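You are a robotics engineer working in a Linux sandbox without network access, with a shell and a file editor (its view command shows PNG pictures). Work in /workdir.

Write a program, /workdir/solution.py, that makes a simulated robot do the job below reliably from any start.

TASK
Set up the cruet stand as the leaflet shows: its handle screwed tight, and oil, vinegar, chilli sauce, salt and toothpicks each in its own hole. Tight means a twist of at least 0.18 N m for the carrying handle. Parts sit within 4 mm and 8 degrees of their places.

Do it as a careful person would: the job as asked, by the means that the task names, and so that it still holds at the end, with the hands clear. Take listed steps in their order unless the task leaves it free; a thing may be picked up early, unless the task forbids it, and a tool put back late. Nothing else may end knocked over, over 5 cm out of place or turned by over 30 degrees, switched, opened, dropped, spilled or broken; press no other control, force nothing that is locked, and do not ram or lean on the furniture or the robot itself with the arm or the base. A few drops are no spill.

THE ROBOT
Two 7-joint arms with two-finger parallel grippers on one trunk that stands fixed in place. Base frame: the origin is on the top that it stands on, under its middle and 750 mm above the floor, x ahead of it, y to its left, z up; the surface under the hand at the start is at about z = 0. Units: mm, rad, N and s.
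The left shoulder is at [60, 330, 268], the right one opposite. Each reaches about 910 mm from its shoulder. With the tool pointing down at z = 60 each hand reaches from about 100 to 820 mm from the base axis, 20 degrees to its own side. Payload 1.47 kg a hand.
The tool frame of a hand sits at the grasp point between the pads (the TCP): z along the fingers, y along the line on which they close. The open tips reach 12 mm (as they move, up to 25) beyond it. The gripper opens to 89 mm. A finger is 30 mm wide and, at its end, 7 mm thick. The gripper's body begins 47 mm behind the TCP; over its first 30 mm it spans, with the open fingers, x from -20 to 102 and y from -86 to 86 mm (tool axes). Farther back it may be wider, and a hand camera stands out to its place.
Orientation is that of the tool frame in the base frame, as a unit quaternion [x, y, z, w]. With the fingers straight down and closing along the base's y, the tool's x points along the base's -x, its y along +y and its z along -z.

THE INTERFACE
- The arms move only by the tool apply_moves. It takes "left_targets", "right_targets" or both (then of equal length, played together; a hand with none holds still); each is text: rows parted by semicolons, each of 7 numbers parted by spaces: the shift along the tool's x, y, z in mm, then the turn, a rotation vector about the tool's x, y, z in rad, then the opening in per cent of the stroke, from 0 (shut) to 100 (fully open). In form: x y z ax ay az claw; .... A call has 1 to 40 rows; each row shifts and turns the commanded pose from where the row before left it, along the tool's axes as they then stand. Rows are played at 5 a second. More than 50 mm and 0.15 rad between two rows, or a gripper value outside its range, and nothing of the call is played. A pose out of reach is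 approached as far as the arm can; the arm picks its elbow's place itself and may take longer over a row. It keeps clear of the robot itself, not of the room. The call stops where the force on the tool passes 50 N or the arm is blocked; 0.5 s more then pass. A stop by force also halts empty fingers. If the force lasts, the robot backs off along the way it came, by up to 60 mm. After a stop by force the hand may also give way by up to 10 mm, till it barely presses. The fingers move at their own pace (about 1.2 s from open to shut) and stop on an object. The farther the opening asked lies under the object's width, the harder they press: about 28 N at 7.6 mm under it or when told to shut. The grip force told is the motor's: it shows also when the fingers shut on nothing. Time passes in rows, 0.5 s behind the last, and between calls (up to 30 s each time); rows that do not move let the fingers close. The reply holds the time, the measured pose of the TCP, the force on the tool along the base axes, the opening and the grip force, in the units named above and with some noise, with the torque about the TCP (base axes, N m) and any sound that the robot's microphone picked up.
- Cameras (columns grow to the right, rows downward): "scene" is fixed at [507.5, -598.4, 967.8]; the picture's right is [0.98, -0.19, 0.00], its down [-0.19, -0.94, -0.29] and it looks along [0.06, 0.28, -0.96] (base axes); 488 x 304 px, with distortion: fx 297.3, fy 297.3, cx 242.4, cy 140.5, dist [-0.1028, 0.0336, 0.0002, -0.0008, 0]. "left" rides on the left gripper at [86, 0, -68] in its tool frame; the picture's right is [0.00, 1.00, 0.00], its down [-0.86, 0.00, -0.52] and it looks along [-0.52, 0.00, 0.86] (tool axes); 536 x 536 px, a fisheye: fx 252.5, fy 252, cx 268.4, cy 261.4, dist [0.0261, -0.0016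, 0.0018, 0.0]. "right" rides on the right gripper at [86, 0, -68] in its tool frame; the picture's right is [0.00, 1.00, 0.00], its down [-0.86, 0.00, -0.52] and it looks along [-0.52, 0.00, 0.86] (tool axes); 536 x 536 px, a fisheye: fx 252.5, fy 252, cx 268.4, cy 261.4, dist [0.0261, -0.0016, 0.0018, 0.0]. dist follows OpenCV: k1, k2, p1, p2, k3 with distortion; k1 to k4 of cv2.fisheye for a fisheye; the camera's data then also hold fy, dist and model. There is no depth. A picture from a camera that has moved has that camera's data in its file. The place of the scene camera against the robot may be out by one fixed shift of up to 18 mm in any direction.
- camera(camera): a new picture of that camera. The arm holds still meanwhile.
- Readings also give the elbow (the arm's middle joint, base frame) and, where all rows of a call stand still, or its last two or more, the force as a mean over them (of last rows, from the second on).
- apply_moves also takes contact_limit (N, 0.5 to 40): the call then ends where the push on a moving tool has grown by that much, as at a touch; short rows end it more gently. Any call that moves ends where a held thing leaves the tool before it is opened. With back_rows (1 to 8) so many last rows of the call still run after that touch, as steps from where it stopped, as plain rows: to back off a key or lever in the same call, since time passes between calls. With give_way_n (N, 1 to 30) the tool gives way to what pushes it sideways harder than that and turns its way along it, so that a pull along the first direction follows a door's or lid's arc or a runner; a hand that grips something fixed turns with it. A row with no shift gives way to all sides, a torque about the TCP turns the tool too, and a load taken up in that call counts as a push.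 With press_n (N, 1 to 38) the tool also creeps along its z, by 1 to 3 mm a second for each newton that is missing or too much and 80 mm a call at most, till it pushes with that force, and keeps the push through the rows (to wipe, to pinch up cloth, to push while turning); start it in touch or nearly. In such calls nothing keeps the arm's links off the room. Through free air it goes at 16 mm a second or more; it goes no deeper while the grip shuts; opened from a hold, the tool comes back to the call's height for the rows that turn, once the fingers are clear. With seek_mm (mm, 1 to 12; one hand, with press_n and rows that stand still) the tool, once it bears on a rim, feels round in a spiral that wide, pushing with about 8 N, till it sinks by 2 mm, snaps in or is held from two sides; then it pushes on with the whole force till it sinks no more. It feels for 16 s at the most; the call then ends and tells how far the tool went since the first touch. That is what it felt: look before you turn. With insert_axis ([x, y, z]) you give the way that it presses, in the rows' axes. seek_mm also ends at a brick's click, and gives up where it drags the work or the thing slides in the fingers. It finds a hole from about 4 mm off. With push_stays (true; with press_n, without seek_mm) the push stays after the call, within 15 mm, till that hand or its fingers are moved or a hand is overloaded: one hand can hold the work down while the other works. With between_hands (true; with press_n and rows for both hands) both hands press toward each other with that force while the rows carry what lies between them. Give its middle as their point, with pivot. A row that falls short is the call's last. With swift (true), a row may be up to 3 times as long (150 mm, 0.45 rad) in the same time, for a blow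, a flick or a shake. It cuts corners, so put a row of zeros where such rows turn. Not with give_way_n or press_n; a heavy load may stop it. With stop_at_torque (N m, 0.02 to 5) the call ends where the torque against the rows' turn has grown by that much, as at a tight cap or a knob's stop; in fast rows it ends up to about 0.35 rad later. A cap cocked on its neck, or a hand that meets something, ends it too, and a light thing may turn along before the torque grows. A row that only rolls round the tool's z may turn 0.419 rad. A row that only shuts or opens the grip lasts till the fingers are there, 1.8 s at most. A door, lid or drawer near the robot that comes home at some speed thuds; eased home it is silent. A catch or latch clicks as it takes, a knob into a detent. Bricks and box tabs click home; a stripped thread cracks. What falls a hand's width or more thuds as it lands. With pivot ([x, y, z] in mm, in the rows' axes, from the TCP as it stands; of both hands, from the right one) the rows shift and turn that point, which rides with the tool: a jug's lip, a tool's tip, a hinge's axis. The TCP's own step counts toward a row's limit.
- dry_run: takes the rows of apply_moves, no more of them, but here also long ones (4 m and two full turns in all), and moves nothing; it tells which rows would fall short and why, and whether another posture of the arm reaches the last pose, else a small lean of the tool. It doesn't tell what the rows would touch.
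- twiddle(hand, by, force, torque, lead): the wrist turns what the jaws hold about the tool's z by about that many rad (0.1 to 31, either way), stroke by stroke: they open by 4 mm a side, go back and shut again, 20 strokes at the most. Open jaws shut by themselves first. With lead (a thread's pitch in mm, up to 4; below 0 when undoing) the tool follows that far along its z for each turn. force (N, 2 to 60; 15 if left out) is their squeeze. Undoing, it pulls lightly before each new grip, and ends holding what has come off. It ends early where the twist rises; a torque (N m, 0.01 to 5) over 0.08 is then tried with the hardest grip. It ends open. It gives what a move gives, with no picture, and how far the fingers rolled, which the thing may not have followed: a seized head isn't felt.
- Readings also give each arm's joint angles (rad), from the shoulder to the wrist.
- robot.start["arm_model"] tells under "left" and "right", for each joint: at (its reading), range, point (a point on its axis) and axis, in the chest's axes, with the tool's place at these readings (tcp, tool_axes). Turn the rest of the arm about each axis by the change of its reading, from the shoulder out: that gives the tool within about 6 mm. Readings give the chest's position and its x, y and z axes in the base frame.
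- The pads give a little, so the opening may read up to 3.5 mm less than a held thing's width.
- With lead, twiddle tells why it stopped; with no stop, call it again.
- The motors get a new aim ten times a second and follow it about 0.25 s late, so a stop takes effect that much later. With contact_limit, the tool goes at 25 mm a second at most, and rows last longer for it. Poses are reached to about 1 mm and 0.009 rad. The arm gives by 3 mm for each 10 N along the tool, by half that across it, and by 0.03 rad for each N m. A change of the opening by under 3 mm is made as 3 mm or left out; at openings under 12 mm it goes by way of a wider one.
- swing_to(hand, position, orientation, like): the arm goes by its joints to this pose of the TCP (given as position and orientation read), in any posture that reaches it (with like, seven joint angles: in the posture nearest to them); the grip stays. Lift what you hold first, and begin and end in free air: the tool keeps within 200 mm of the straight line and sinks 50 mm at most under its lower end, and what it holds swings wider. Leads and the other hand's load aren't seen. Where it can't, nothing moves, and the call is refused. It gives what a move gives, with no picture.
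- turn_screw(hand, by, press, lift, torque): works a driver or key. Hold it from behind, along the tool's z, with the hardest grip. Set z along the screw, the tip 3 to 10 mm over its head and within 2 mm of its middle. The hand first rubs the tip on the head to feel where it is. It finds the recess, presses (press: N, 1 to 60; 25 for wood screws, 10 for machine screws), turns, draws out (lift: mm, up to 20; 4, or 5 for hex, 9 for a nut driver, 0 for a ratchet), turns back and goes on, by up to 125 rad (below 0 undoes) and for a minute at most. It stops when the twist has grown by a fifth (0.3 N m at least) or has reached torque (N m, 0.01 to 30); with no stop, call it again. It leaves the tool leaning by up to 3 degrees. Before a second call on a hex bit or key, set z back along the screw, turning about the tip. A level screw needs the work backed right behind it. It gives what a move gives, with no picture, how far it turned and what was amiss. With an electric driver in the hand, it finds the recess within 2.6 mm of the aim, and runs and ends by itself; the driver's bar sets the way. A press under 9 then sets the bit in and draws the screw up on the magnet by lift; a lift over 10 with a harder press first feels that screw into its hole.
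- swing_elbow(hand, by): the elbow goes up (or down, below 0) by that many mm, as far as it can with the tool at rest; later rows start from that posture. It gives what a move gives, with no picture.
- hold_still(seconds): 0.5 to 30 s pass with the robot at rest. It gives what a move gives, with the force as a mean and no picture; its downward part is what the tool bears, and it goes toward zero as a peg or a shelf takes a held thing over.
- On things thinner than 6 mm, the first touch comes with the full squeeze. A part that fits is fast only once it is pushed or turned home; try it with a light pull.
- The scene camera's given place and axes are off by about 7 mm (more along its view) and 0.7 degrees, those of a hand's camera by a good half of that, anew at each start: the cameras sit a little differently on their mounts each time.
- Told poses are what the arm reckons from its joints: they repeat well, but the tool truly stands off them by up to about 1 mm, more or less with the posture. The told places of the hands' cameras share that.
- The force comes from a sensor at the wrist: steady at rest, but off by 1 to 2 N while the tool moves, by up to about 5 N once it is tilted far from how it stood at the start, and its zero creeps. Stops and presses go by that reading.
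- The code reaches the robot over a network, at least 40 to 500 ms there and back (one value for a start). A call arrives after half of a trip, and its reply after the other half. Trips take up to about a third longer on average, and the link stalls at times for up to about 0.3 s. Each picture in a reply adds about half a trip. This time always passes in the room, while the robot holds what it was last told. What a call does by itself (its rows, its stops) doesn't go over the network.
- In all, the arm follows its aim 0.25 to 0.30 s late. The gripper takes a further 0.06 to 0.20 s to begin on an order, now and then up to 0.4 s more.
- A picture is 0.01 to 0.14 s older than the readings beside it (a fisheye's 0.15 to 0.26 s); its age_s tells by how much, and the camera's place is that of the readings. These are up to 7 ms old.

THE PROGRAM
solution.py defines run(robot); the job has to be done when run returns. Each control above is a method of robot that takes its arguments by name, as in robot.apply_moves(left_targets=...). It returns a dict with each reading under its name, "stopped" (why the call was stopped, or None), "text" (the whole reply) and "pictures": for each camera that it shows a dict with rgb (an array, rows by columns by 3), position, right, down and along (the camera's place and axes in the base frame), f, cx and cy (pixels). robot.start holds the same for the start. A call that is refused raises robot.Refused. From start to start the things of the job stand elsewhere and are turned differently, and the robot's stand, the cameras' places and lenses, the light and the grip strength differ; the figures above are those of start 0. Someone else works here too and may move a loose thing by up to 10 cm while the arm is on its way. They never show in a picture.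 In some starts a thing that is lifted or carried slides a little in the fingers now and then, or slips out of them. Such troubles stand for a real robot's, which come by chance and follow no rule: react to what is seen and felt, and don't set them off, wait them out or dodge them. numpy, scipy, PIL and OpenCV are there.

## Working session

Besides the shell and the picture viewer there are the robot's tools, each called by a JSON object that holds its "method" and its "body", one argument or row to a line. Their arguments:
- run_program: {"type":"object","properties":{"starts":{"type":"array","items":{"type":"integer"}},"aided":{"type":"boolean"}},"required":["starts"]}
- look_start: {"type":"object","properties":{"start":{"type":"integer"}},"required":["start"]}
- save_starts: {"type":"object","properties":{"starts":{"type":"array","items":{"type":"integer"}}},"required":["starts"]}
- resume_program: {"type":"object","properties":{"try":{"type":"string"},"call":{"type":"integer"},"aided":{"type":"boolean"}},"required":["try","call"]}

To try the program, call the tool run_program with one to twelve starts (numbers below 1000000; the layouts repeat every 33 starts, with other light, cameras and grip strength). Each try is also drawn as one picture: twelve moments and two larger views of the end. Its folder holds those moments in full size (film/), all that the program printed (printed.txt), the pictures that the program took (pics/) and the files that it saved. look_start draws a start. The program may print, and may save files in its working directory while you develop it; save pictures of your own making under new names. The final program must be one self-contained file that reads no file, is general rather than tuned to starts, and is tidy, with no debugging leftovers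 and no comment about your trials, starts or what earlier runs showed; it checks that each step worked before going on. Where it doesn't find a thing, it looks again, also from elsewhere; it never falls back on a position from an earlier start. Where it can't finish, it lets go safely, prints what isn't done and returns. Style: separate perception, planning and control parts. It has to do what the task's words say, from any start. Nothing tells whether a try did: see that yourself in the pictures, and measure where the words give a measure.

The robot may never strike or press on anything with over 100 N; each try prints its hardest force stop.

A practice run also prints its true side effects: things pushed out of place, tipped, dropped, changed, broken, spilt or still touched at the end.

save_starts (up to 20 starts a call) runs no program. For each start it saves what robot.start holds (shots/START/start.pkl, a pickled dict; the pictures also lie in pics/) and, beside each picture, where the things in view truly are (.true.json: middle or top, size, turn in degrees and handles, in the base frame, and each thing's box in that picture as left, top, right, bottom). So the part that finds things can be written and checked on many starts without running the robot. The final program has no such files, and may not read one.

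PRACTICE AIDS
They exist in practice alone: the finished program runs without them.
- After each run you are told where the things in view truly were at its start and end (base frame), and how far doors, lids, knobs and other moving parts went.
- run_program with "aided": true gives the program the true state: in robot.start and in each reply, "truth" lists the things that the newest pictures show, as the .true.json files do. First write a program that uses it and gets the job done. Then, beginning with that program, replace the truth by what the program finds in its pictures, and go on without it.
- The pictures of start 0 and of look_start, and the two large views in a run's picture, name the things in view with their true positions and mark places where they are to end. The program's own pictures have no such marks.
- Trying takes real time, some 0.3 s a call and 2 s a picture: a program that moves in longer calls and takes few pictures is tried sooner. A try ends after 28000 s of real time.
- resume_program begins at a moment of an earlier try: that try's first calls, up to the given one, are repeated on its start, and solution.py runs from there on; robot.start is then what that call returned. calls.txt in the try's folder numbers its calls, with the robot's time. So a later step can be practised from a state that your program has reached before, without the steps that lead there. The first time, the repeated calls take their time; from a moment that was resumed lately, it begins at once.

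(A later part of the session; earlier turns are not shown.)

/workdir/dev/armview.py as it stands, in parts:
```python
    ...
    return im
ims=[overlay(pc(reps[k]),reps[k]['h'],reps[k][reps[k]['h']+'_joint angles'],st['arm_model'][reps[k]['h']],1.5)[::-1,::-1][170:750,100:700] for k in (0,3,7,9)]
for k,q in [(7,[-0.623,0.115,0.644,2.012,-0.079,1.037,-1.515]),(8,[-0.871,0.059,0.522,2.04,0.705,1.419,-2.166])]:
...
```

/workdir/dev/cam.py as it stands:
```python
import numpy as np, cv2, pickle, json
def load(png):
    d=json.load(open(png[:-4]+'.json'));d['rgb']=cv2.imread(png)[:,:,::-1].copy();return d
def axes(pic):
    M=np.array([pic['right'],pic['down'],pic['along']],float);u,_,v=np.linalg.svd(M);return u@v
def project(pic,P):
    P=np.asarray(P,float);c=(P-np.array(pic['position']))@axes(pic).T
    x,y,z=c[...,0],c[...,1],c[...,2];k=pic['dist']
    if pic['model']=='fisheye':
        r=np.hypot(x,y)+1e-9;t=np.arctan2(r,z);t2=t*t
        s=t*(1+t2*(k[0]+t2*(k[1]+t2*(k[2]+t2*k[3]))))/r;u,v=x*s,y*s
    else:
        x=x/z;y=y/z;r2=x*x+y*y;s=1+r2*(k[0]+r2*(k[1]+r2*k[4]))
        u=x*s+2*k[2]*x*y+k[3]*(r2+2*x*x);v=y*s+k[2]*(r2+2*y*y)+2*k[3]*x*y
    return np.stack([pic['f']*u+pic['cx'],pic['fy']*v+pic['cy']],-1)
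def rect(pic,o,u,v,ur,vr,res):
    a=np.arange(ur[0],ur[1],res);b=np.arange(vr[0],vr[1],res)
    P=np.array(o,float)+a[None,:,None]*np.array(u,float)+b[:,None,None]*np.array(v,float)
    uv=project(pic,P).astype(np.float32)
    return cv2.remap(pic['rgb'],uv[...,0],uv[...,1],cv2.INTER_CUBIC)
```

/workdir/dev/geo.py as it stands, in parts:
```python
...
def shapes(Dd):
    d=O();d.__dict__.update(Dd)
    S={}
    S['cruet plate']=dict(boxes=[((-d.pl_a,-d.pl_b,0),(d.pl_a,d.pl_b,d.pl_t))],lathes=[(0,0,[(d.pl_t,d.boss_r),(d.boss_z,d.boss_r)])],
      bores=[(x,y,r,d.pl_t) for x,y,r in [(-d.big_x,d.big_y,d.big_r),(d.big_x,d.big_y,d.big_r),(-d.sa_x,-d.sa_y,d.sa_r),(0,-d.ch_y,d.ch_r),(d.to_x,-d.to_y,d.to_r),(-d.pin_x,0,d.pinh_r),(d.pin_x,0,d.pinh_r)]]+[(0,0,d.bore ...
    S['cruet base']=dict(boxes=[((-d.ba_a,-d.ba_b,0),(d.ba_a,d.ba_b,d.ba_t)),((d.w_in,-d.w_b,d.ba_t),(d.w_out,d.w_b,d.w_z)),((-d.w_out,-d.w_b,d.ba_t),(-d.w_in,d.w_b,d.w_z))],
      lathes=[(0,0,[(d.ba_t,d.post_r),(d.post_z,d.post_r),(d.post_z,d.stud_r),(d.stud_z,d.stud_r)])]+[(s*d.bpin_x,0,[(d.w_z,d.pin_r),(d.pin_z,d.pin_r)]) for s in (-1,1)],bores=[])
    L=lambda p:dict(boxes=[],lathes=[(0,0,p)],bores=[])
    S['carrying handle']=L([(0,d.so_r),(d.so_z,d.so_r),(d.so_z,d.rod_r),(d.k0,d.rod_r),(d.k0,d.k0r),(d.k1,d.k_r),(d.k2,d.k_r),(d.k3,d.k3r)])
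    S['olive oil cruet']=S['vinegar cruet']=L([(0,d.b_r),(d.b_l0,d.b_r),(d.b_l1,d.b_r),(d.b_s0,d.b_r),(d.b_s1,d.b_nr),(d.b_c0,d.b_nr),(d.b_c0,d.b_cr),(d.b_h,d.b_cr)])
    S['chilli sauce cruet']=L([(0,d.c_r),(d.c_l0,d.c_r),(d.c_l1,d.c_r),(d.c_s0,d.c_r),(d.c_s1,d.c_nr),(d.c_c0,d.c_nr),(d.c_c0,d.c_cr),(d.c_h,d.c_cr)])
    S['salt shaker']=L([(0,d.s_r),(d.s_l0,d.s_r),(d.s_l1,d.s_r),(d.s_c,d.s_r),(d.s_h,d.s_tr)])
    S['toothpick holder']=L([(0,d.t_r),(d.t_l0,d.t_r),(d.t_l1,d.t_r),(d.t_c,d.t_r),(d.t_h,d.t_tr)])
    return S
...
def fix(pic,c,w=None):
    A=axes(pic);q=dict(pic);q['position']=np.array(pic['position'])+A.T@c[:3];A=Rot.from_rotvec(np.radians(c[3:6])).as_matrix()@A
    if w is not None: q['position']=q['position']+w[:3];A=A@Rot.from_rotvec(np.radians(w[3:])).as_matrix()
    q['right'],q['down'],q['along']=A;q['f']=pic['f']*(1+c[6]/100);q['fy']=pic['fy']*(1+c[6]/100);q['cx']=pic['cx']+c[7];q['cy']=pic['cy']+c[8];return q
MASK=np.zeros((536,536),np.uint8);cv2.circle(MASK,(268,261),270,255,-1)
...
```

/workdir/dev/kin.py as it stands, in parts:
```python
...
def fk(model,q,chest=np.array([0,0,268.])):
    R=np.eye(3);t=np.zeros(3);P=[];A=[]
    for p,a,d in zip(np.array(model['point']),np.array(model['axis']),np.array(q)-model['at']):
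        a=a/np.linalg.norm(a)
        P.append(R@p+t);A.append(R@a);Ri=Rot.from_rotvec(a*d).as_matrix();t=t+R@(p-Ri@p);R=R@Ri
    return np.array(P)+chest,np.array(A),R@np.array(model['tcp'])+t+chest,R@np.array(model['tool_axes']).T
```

```bash
mkdir -p /workdir/src; cd /workdir/src; cat > 10_models.py <<'E'
"""Sets up the cruet stand as its leaflet shows: plate onto the base, handle screwed
tight, then oil and vinegar, then toothpicks, salt and chilli sauce into their holes.

The file has five parts: models, perception, planning, control, and the job itself.
Lengths are in mm and angles in rad; a pose is a 4 x 4 matrix in the robot's base frame.
"""
from collections import namedtuple

import cv2
import numpy as np
from scipy.spatial.transform import Rotation

# ======================================================================================
# MODELS: poses, the shapes of the things, the shape and joints of the robot
# ======================================================================================

X, Y, Z = np.eye(3)


def pose(position=(0, 0, 0), turn=(0, 0, 0)):
    """Pose, or stack of poses, from positions and rotation vectors."""
    position, turn = np.broadcast_arrays(np.asarray(position, float), np.asarray(turn, float))
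    result = np.zeros(position.shape[:-1] + (4, 4))
    rotation = Rotation.from_rotvec(turn.reshape(-1, 3).copy()).as_matrix()
    result[..., :3, :3] = rotation.reshape(position.shape[:-1] + (3, 3))
    result[..., :3, 3] = position
    result[..., 3, 3] = 1
    return result


def spin(angle, axis=Z):
    return pose(turn=np.multiply.outer(angle, axis))


def raised(frame, height):
    return pose(np.multiply.outer(height, Z)) @ frame


def inverse(frame):
    return np.linalg.inv(frame)


def place_of(frame):
    return frame[..., :3, 3]


def turn_of(frame):
    flat = Rotation.from_matrix(frame[..., :3, :3].reshape(-1, 3, 3)).as_rotvec()
    return flat.reshape(frame.shape[:-2] + (3,))


def heading(vector):
    return np.arctan2(vector[..., 1], vector[..., 0])


def lean_of(frame):
    """Angle between a frame's z and the vertical."""
    return np.arccos(np.clip(frame[..., 2, 2], -1, 1))


def transform(frame, points):
    return np.asarray(points, float) @ np.swapaxes(frame[..., :3, :3], -1, -2) + frame[..., None, :3, 3]


def length(vectors):
    return np.sqrt(np.sum(np.square(vectors), axis=-1))


def wrapped(angle, period=2 * np.pi):
    return (angle + period / 2) % period - period / 2


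def grid(*axes):
    return np.stack(np.meshgrid(*axes, indexing="ij"), -1).reshape(-1, len(axes))


def beads(start, end, radius, spacing):
    """Balls (x, y, z, radius) in a row."""
    count = int(np.ceil(length(np.subtract(end, start)) / spacing)) + 1
    return np.c_[np.linspace(start, end, count), np.full(count, radius)]


class Shape:
    """A union of boxes and turned parts, with upright bores and printed lines.

    boxes: (low corner, high corner); turned: (x, y, [(z, radius), ...]);
    bores: (x, y, radius, z of the rim); lines: (start, end).
    """

    def __init__(self, boxes=(), turned=(), bores=(), lines=()):
        self.boxes = [np.array(box, float) for box in boxes]
        self.turned = [(np.array([x, y], float), np.array(profile, float)) for x, y, profile in turned]
        self.bores = bores
        self.round = not boxes
        corners = self.boxes + [np.array([[*(axis - p[:, 1].max()), p[0, 0]], [*(axis + p[:, 1].max()), p[-1, 0]]])
                                for axis, p in self.turned]
        self.low, self.high = np.min(np.vstack(corners), axis=0), np.max(np.vstack(corners), axis=0)
        self.middle = (self.low + self.high) / 2
        self.radius, self.height = self.high[0], self.high[2]
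        self._sharp = self._sharp_edges(lines)
        self.balls = self._balls()

    def distance(self, points, reach=60.0):
        """Signed distance of points from the surface, counted up to reach."""
        result = np.full(points.shape[:-1], reach)
        near = np.all((points > self.low - reach) & (points < self.high + reach), axis=-1)
        points = points[near]
        best = np.full(len(points), reach)
        for low, high in self.boxes:
            best = np.minimum(best, self._corner(np.maximum(low - points, points - high)))
        for axis, profile in self.turned:
            out, z = length(points[:, :2] - axis), points[:, 2]
            for (z0, r0), (z1, r1) in zip(profile, profile[1:]):
                if z1 > z0:
                    beyond = np.c_[out - np.interp(z, (z0, z1), (r0, r1)), np.maximum(z0 - z, z - z1)]
                    best = np.minimum(best, self._corner(beyond))
        for x, y, radius, _ in self.bores:
            best = np.maximum(best, radius - length(points[:, :2] - (x, y)))
        result[near] = best
        return result

    def outline(self, eye):
        """Points and directions of every edge and contour, hidden or not, as seen from eye."""
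        pieces = [self._sharp]
        for axis, profile in self.turned:
            toward = eye[:2] - axis
            for (z0, r0), (z1, r1) in zip(profile, profile[1:]):
                if z1 - z0 < 3:
                    continue
                cosine = (r0 + (r1 - r0) / (z1 - z0) * (eye[2] - z0)) / (length(toward) + 1e-6)
                if abs(cosine) < 0.9:
                    for angle in heading(toward) + np.array([-1, 1]) * np.arccos(cosine):
                        out = np.array([np.cos(angle), np.sin(angle)])
                        pieces.append(self._line([*(axis + r0 * out), z0], [*(axis + r1 * out), z1], 4))
        edges = np.vstack(pieces)
        return edges[:, :3], edges[:, 3:]

    @staticmethod
    def _corner(beyond):
        return length(np.maximum(beyond, 0)) + np.minimum(beyond.max(axis=-1), 0)

    @staticmethod
    def _line(start, end, spacing):
        along = np.subtract(end, start)
        count = max(int(length(along) / spacing), 1)
        steps = (np.arange(count)[:, None] + 0.5) / count
        return np.c_[start + steps * along, np.tile(along / length(along), (count, 1))]

    @staticmethod
    def _circle(x, y, radius, z):
        angle = np.linspace(0, 2 * np.pi, int(6 + 1.4 * radius), endpoint=False)
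        cos, sin, zero = np.cos(angle), np.sin(angle), 0 * angle
        return np.c_[x + radius * cos, y + radius * sin, z + zero, -sin, cos, zero]

    def _sharp_edges(self, lines):
        segments = [tuple(np.array(end, float) for end in line) for line in lines]
        for low, high in self.boxes if not lines else ():
            corners = grid(*zip(low, high))
            segments += [(a, b) for a in corners for b in corners if np.sum(b > a) == 1 and np.all(b >= a)]
        pieces = [self._line(a, b, 7) for a, b in segments]
        pieces += [self._circle(*axis, radius, z) for axis, profile in self.turned for z, radius in profile]
        return np.vstack(pieces + [self._circle(*bore) for bore in self.bores])

    def _balls(self):
        """Balls that fill the shape, to check it for collisions while it is carried."""
        if self.round:
            profile = self.turned[0][1]
            z = np.linspace(self.radius, self.height - 8, 9)
            return np.c_[0 * z, 0 * z, z, np.interp(z, profile[:, 0], profile[:, 1])]
        low, high = self.boxes[0]
        radius = (high[2] - low[2]) / 2
        sheet = grid(*[np.linspace(low[i] + radius, high[i] - radius, count) for i, count in enumerate((11, 7))])
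        return np.c_[sheet, np.full((len(sheet), 2), radius)]


BASE, PLATE, HANDLE, LEAFLET = "base", "plate", "handle", "leaflet"
OIL, VINEGAR, CHILLI, SALT, TOOTHPICKS = "oil", "vinegar", "chilli sauce", "salt", "toothpicks"
CONDIMENTS = (OIL, VINEGAR, TOOTHPICKS, SALT, CHILLI)  # in the leaflet's order

# The leaflet's plan: where each condiment's hole lies in the plate, and its radius.
HOLES = {OIL: (-52, 24, 23.7), VINEGAR: (52, 24, 23.7), SALT: (-56, -32, 18.2),
         CHILLI: (0, -36, 17.7), TOOTHPICKS: (56, -32, 15.3)}
FLOOR_TOP, WALL_TOP, PIN_TOP, STUD_TOP = 12.0, 42.0, 50.0, 74.0
PLATE_THICKNESS, BOSS_TOP = 8.0, 20.0
LEAFLET_LEAN = 0.52

CRUET = Shape(turned=[(0, 0, [(0, 22.3), (23.5, 22.3), (68.5, 22.3), (74, 22.3), (97.5, 8.8), (108, 8.8),
                              (108, 10.8), (123.5, 10.8)])])
SHAPES = {
    BASE: Shape(boxes=[((-99.5, -60, 0), (99.5, 60, 12)), ((87.5, -55, 12), (99, 55, 41.3)),
                       ((-99, -55, 12), (-87.5, 55, 41.3))],
                turned=[(0, 0, [(12, 8.8), (41, 8.8), (41, 3.4), (73.5, 3.4)]),
                        (-93, 0, [(41.3, 2.1), (49.5, 2.1)]), (93, 0, [(41.3, 2.1), (49.5, 2.1)])]),
    PLATE: Shape(boxes=[((-100, -60, 0), (100, 60, 8))], turned=[(0, 0, [(8, 11.8), (20, 11.8)])],
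                 bores=[(*hole, 8) for hole in HOLES.values()] + [(-93, 0, 3.7, 8), (93, 0, 3.7, 8), (0, 0, 5.3, 20)]),
    HANDLE: Shape(turned=[(0, 0, [(0, 13.8), (16.3, 13.8), (16.3, 4.6), (75, 4.6), (81.5, 13.7), (104, 13.7),
                                  (110, 7)])]),
    OIL: CRUET,
    VINEGAR: CRUET,
    CHILLI: Shape(turned=[(0, 0, [(0, 16.4), (28, 16.4), (52, 16.4), (56, 16.4), (74.5, 9), (82, 9), (82, 10.8),
                                  (93.5, 10.8)])]),
    SALT: Shape(turned=[(0, 0, [(0, 17), (39.5, 17), (58, 17), (65.7, 17), (70, 12)])]),
    TOOTHPICKS: Shape(turned=[(0, 0, [(0, 14), (45, 14), (61.5, 14), (71.6, 14), (76, 9)])]),
    LEAFLET: Shape(boxes=[((-210, 0, -4), (210, 303, 0)), ((-130, 30, -70), (130, 160, 0))],
                   lines=[((-210, 0, 0), (210, 0, 0))]),
}


def lying(name, x, y, direction):
    """Pose of a round thing on its side, with its middle over (x, y) and its top toward direction."""
    shape = SHAPES[name]
    return pose((x, y, shape.radius), direction * Z) @ spin(np.pi / 2, Y) @ pose(-shape.middle)


def middle_of(name, frame):
    return transform(frame, [SHAPES[name].middle])[..., 0, :]


FULL_OPENING = 89.0
POINTING_DOWN = spin(np.pi, Y)
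CAMERA_MOUNT = pose((86, 0, -68), -0.5435 * Y)


def fingertip(opening):
    """How far the tips reach past the TCP: the fingers swing on 55 mm links."""
    return np.sqrt(55.0 ** 2 - (opening / 2 - 9.0) ** 2) - 30.0


def hand_balls(opening):
    """Balls that fill the gripper, its camera and its fingers, in the tool frame."""
    pad, tip = opening / 2, fingertip(opening)
    finger = [beads((-12, pad + 3.5, tip - 3.7), (12, pad + 3.5, tip - 3.7), 4, 6),
              beads((0, pad + 13, tip - 48), (0, pad + 36, tip - 72), 13, 12)]
    finger += [beads((-10, pad + 6.5, tip - back), (10, pad + 6.5, tip - back), 6.5, 10) for back in (13, 22, 31, 40)]
    finger = np.vstack(finger)
    return np.vstack([finger, finger * (1, -1, 1, 1),
                      beads((-10, -41, -59), (-10, 41, -59), 13, 14), beads((17, -41, -59), (17, 41, -59), 13, 14),
                      beads((3, -28, -85), (3, 28, -85), 28, 19), beads((3, -22, -115), (3, 22, -115), 33, 22),
                      beads((0, -14, -145), (0, 14, -145), 37, 28), beads((0, -15, -170), (0, 15, -170), 40, 30),
                      beads((-45, 0, -92), (-45, 0, -110), 21, 18), beads((45, 0, -116), (68, 0, -100), 11, 12),
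                      [(90, 0, -83, 24)]])


class ArmModel:
    """Joints and bulk of one arm; all methods take stacks of postures."""

    # (link, start, end, radius), from the shoulder of the right arm when it stands straight up.
    CAPSULES = [(0, (0, 0, -268), (0, 0, 0), 50), (2, (0, 78, 0), (0, 78, 120), 52), (2, (0, 40, 135), (0, 0, 135), 50),
                (3, (0, 0, 175), (0, 0, 230), 46), (3, (52, 25, 293), (52, -20, 293), 48),
                (4, (52, -62, 293), (-25, -45, 380), 46), (4, (-25, -10, 380), (-25, 0, 490), 47),
                (5, (-25, -20, 530), (-25, -65, 580), 34), (5, (-25, -62, 610), (-25, -62, 640), 38),
                (6, (-25, 10, 635), (-101, 0, 625), 48), (6, (-101, 0, 660), (-101, 0, 700), 42)]

    def __init__(self, start, side):
        told = start["arm_model"][side]
        chest = pose(start["chest position"])
        chest[:3, :3] = np.transpose(start["chest axes"])
        self.outward = 1.0 if side == "left" else -1.0
        self.limits = np.array(told["range"], float)
        self.points = transform(chest, told["point"])
        self.axes = np.array(told["axis"]) @ chest[:3, :3].T
        self.axes /= length(self.axes)[:, None]
        self.shoulder = self.points[0].copy()
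        tool = pose(told["tcp"])
        tool[:3, :3] = Rotation.from_matrix(np.transpose(told["tool_axes"])).as_matrix()
        upright = self._links(-np.array(told["at"]))
        self.points = transform(upright[:7], self.points[:, None])[:, 0]
        self.axes = np.einsum("jab,jb->ja", upright[:7, :3, :3], self.axes)
        self.upright_tool = upright[7] @ chest @ tool
        rows = [(link, beads(a, b, radius, 35)) for link, a, b, radius in self.CAPSULES]
        self.ball_link = np.concatenate([[link] * len(balls) for link, balls in rows])
        balls = np.vstack([balls for _, balls in rows])
        self.ball_centres, self.ball_radii = balls[:, :3] * (1, -self.outward, 1) + self.shoulder, balls[:, 3]

    def _links(self, joints):
        steps = pose(turn=joints[..., None] * self.axes)
        steps[..., :3, 3] = self.points - np.einsum("...jab,jb->...ja", steps[..., :3, :3], self.points)
        links = [np.broadcast_to(np.eye(4), joints.shape[:-1] + (4, 4))]
        for joint in range(7):
            links.append(links[-1] @ steps[..., joint, :, :])
        return np.stack(links, axis=-3)

    def tool(self, joints):
        return self._links(joints)[..., 7, :, :] @ self.upright_tool

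    def centres(self, joints):
        """Centres of the balls that fill the arm."""
        links = self._links(joints)[..., self.ball_link, :, :]
        return np.einsum("...kab,kb->...ka", links[..., :3, :3], self.ball_centres) + place_of(links)

    def solve(self, targets, joints, rounds=40):
        """Postures near the given ones that reach the targets, and whether they do."""
        scale = 300.0
        joints = np.array(np.broadcast_to(joints, targets.shape[:-2] + (7,)))
        for _ in range(rounds):
            links = self._links(joints)
            tool = links[..., 7, :, :] @ self.upright_tool
            error = np.concatenate([(place_of(targets) - place_of(tool)) / scale, turn_of(targets @ inverse(tool))], -1)
            reached = length(error) < 2e-3
            if reached.all():
                break
            axes = np.einsum("...jab,jb->...ja", links[..., :7, :3, :3], self.axes)
            points = np.einsum("...jab,jb->...ja", links[..., :7, :3, :3], self.points) + links[..., :7, :3, 3]
            slope = np.concatenate([np.cross(axes, place_of(tool)[..., None, :] - points) / scale, axes], -1)
            gram = np.swapaxes(slope, -1, -2) @ slope + 2e-3 * np.eye(6)
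            step = (slope @ np.linalg.solve(gram, error[..., None]))[..., 0]
            joints += step / np.maximum(1, length(step) / 0.6)[..., None]
        return joints, reached

    def slack(self, joints):
        """Distance of the tightest joint from its end."""
        return np.minimum(joints - self.limits[:, 0], self.limits[:, 1] - joints).min(axis=-1)

    def guesses(self, targets):
        """Rough postures for each target, with the elbow and shoulder in several attitudes."""
        wrist = place_of(targets) - 200 * targets[..., :3, 2] - self.shoulder
        bearing = -self.outward * heading(wrist)
        attitudes = np.array([[0.6, -0.35, -0.45, 2.0, -0.2, 1.3, 0], [1.2, -0.7, -0.95, 2.0, -0.5, 1.4, 0],
                              [1.7, -0.5, -1.45, 2.0, -0.5, 1.3, 0], [-1.0, 0.4, 1.2, 1.9, -0.35, 1.2, 0],
                              [-1.7, 0.6, 1.9, 1.9, -0.6, 1.3, 0], [0.0, -0.2, 0.0, 2.0, 0.0, 1.2, 0]])
        joints = attitudes + np.multiply.outer(bearing, np.eye(7)[0])[:, None]
        across = (inverse(self.tool(joints)) @ targets[:, None])[..., :3, 1]
        sense = self.axes[6] @ self.upright_tool[:3, 2]
        joints[..., 6] = sense * wrapped(heading(across) - np.pi / 2)
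        return joints


E
cd /workdir; cat > tmp/a.py <<'E'
import sys;sys.path.insert(0,'dev')
from geo import *
from gridv import grid as gg
runs,D=pickle.load(open('tmp/geo2.pkl','rb'));c=runs[0]['c']
yw=np.radians(130); u=np.array([np.cos(yw),np.sin(yw),0]); n=np.array([np.sin(yw),-np.cos(yw),0])
def rays(pic,uv):
    x=(uv[0]-pic['cx'])/pic['f'];y=(uv[1]-pic['cy'])/pic['fy'];r=np.hypot(x,y);t=r;k=pic['dist']
    for _ in range(10): t=r/(1+t*t*(k[0]+t*t*(k[1]+t*t*k[2])))
    return axes(pic).T@np.array([np.sin(t)*x/r,np.sin(t)*y/r,np.cos(t)])
pics=[fix(pickle.load(open(f'runs/005_start1/leaflet{i}.pkl','rb'))['pictures']['left'],c) for i in ['',0,1,2,3,4,5]]
pics+=[fix(load(f'runs/004_start1/pics/{k}_left.png'),c) for k in ('013','020')]
def err(x):
    o=np.array([271,88,0])+n*x[0];v=-n*np.sin(x[1])+[0,0,np.cos(x[1])]
    A=[];Mk=[]
    for p in pics:
        q=dict(p);A.append(cv2.GaussianBlur(np.log(rect(p,o,u,v,(-200,200),(10,290),2).mean(2)+10),(0,0),1.5));q['rgb']=MASK;Mk.append(cv2.erode(rect(q,o,u,v,(-200,200),(10,290),2),np.ones((15,15)))>250)
    A=[a-cv2.GaussianBlur(a,(0,0),5) for a in A]
    return -sum((A[0]*a*Mk[0]*m).sum() for a,m in zip(A[1:],Mk[1:]))
from scipy.optimize import minimize
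r=minimize(err,[90,.55],method='Nelder-Mead',options=dict(initial_simplex=[[90,.55],[85,.55],[90,.58]],xatol=.05));print(r.x,r.fun);x=r.x
o=np.array([271,88,0])+n*x[0];v=-n*np.sin(x[1])+[0,0,np.cos(x[1])]
cv2.imwrite('tmp/m.png',gg(rect(pics[0],o,u,-v,(-230,230),(-330,20),.4),(-230,230),(-330,20),.4))
E
python3 tmp/a.py
```

```text
[109.08   0.58] -2855.173977570279
```

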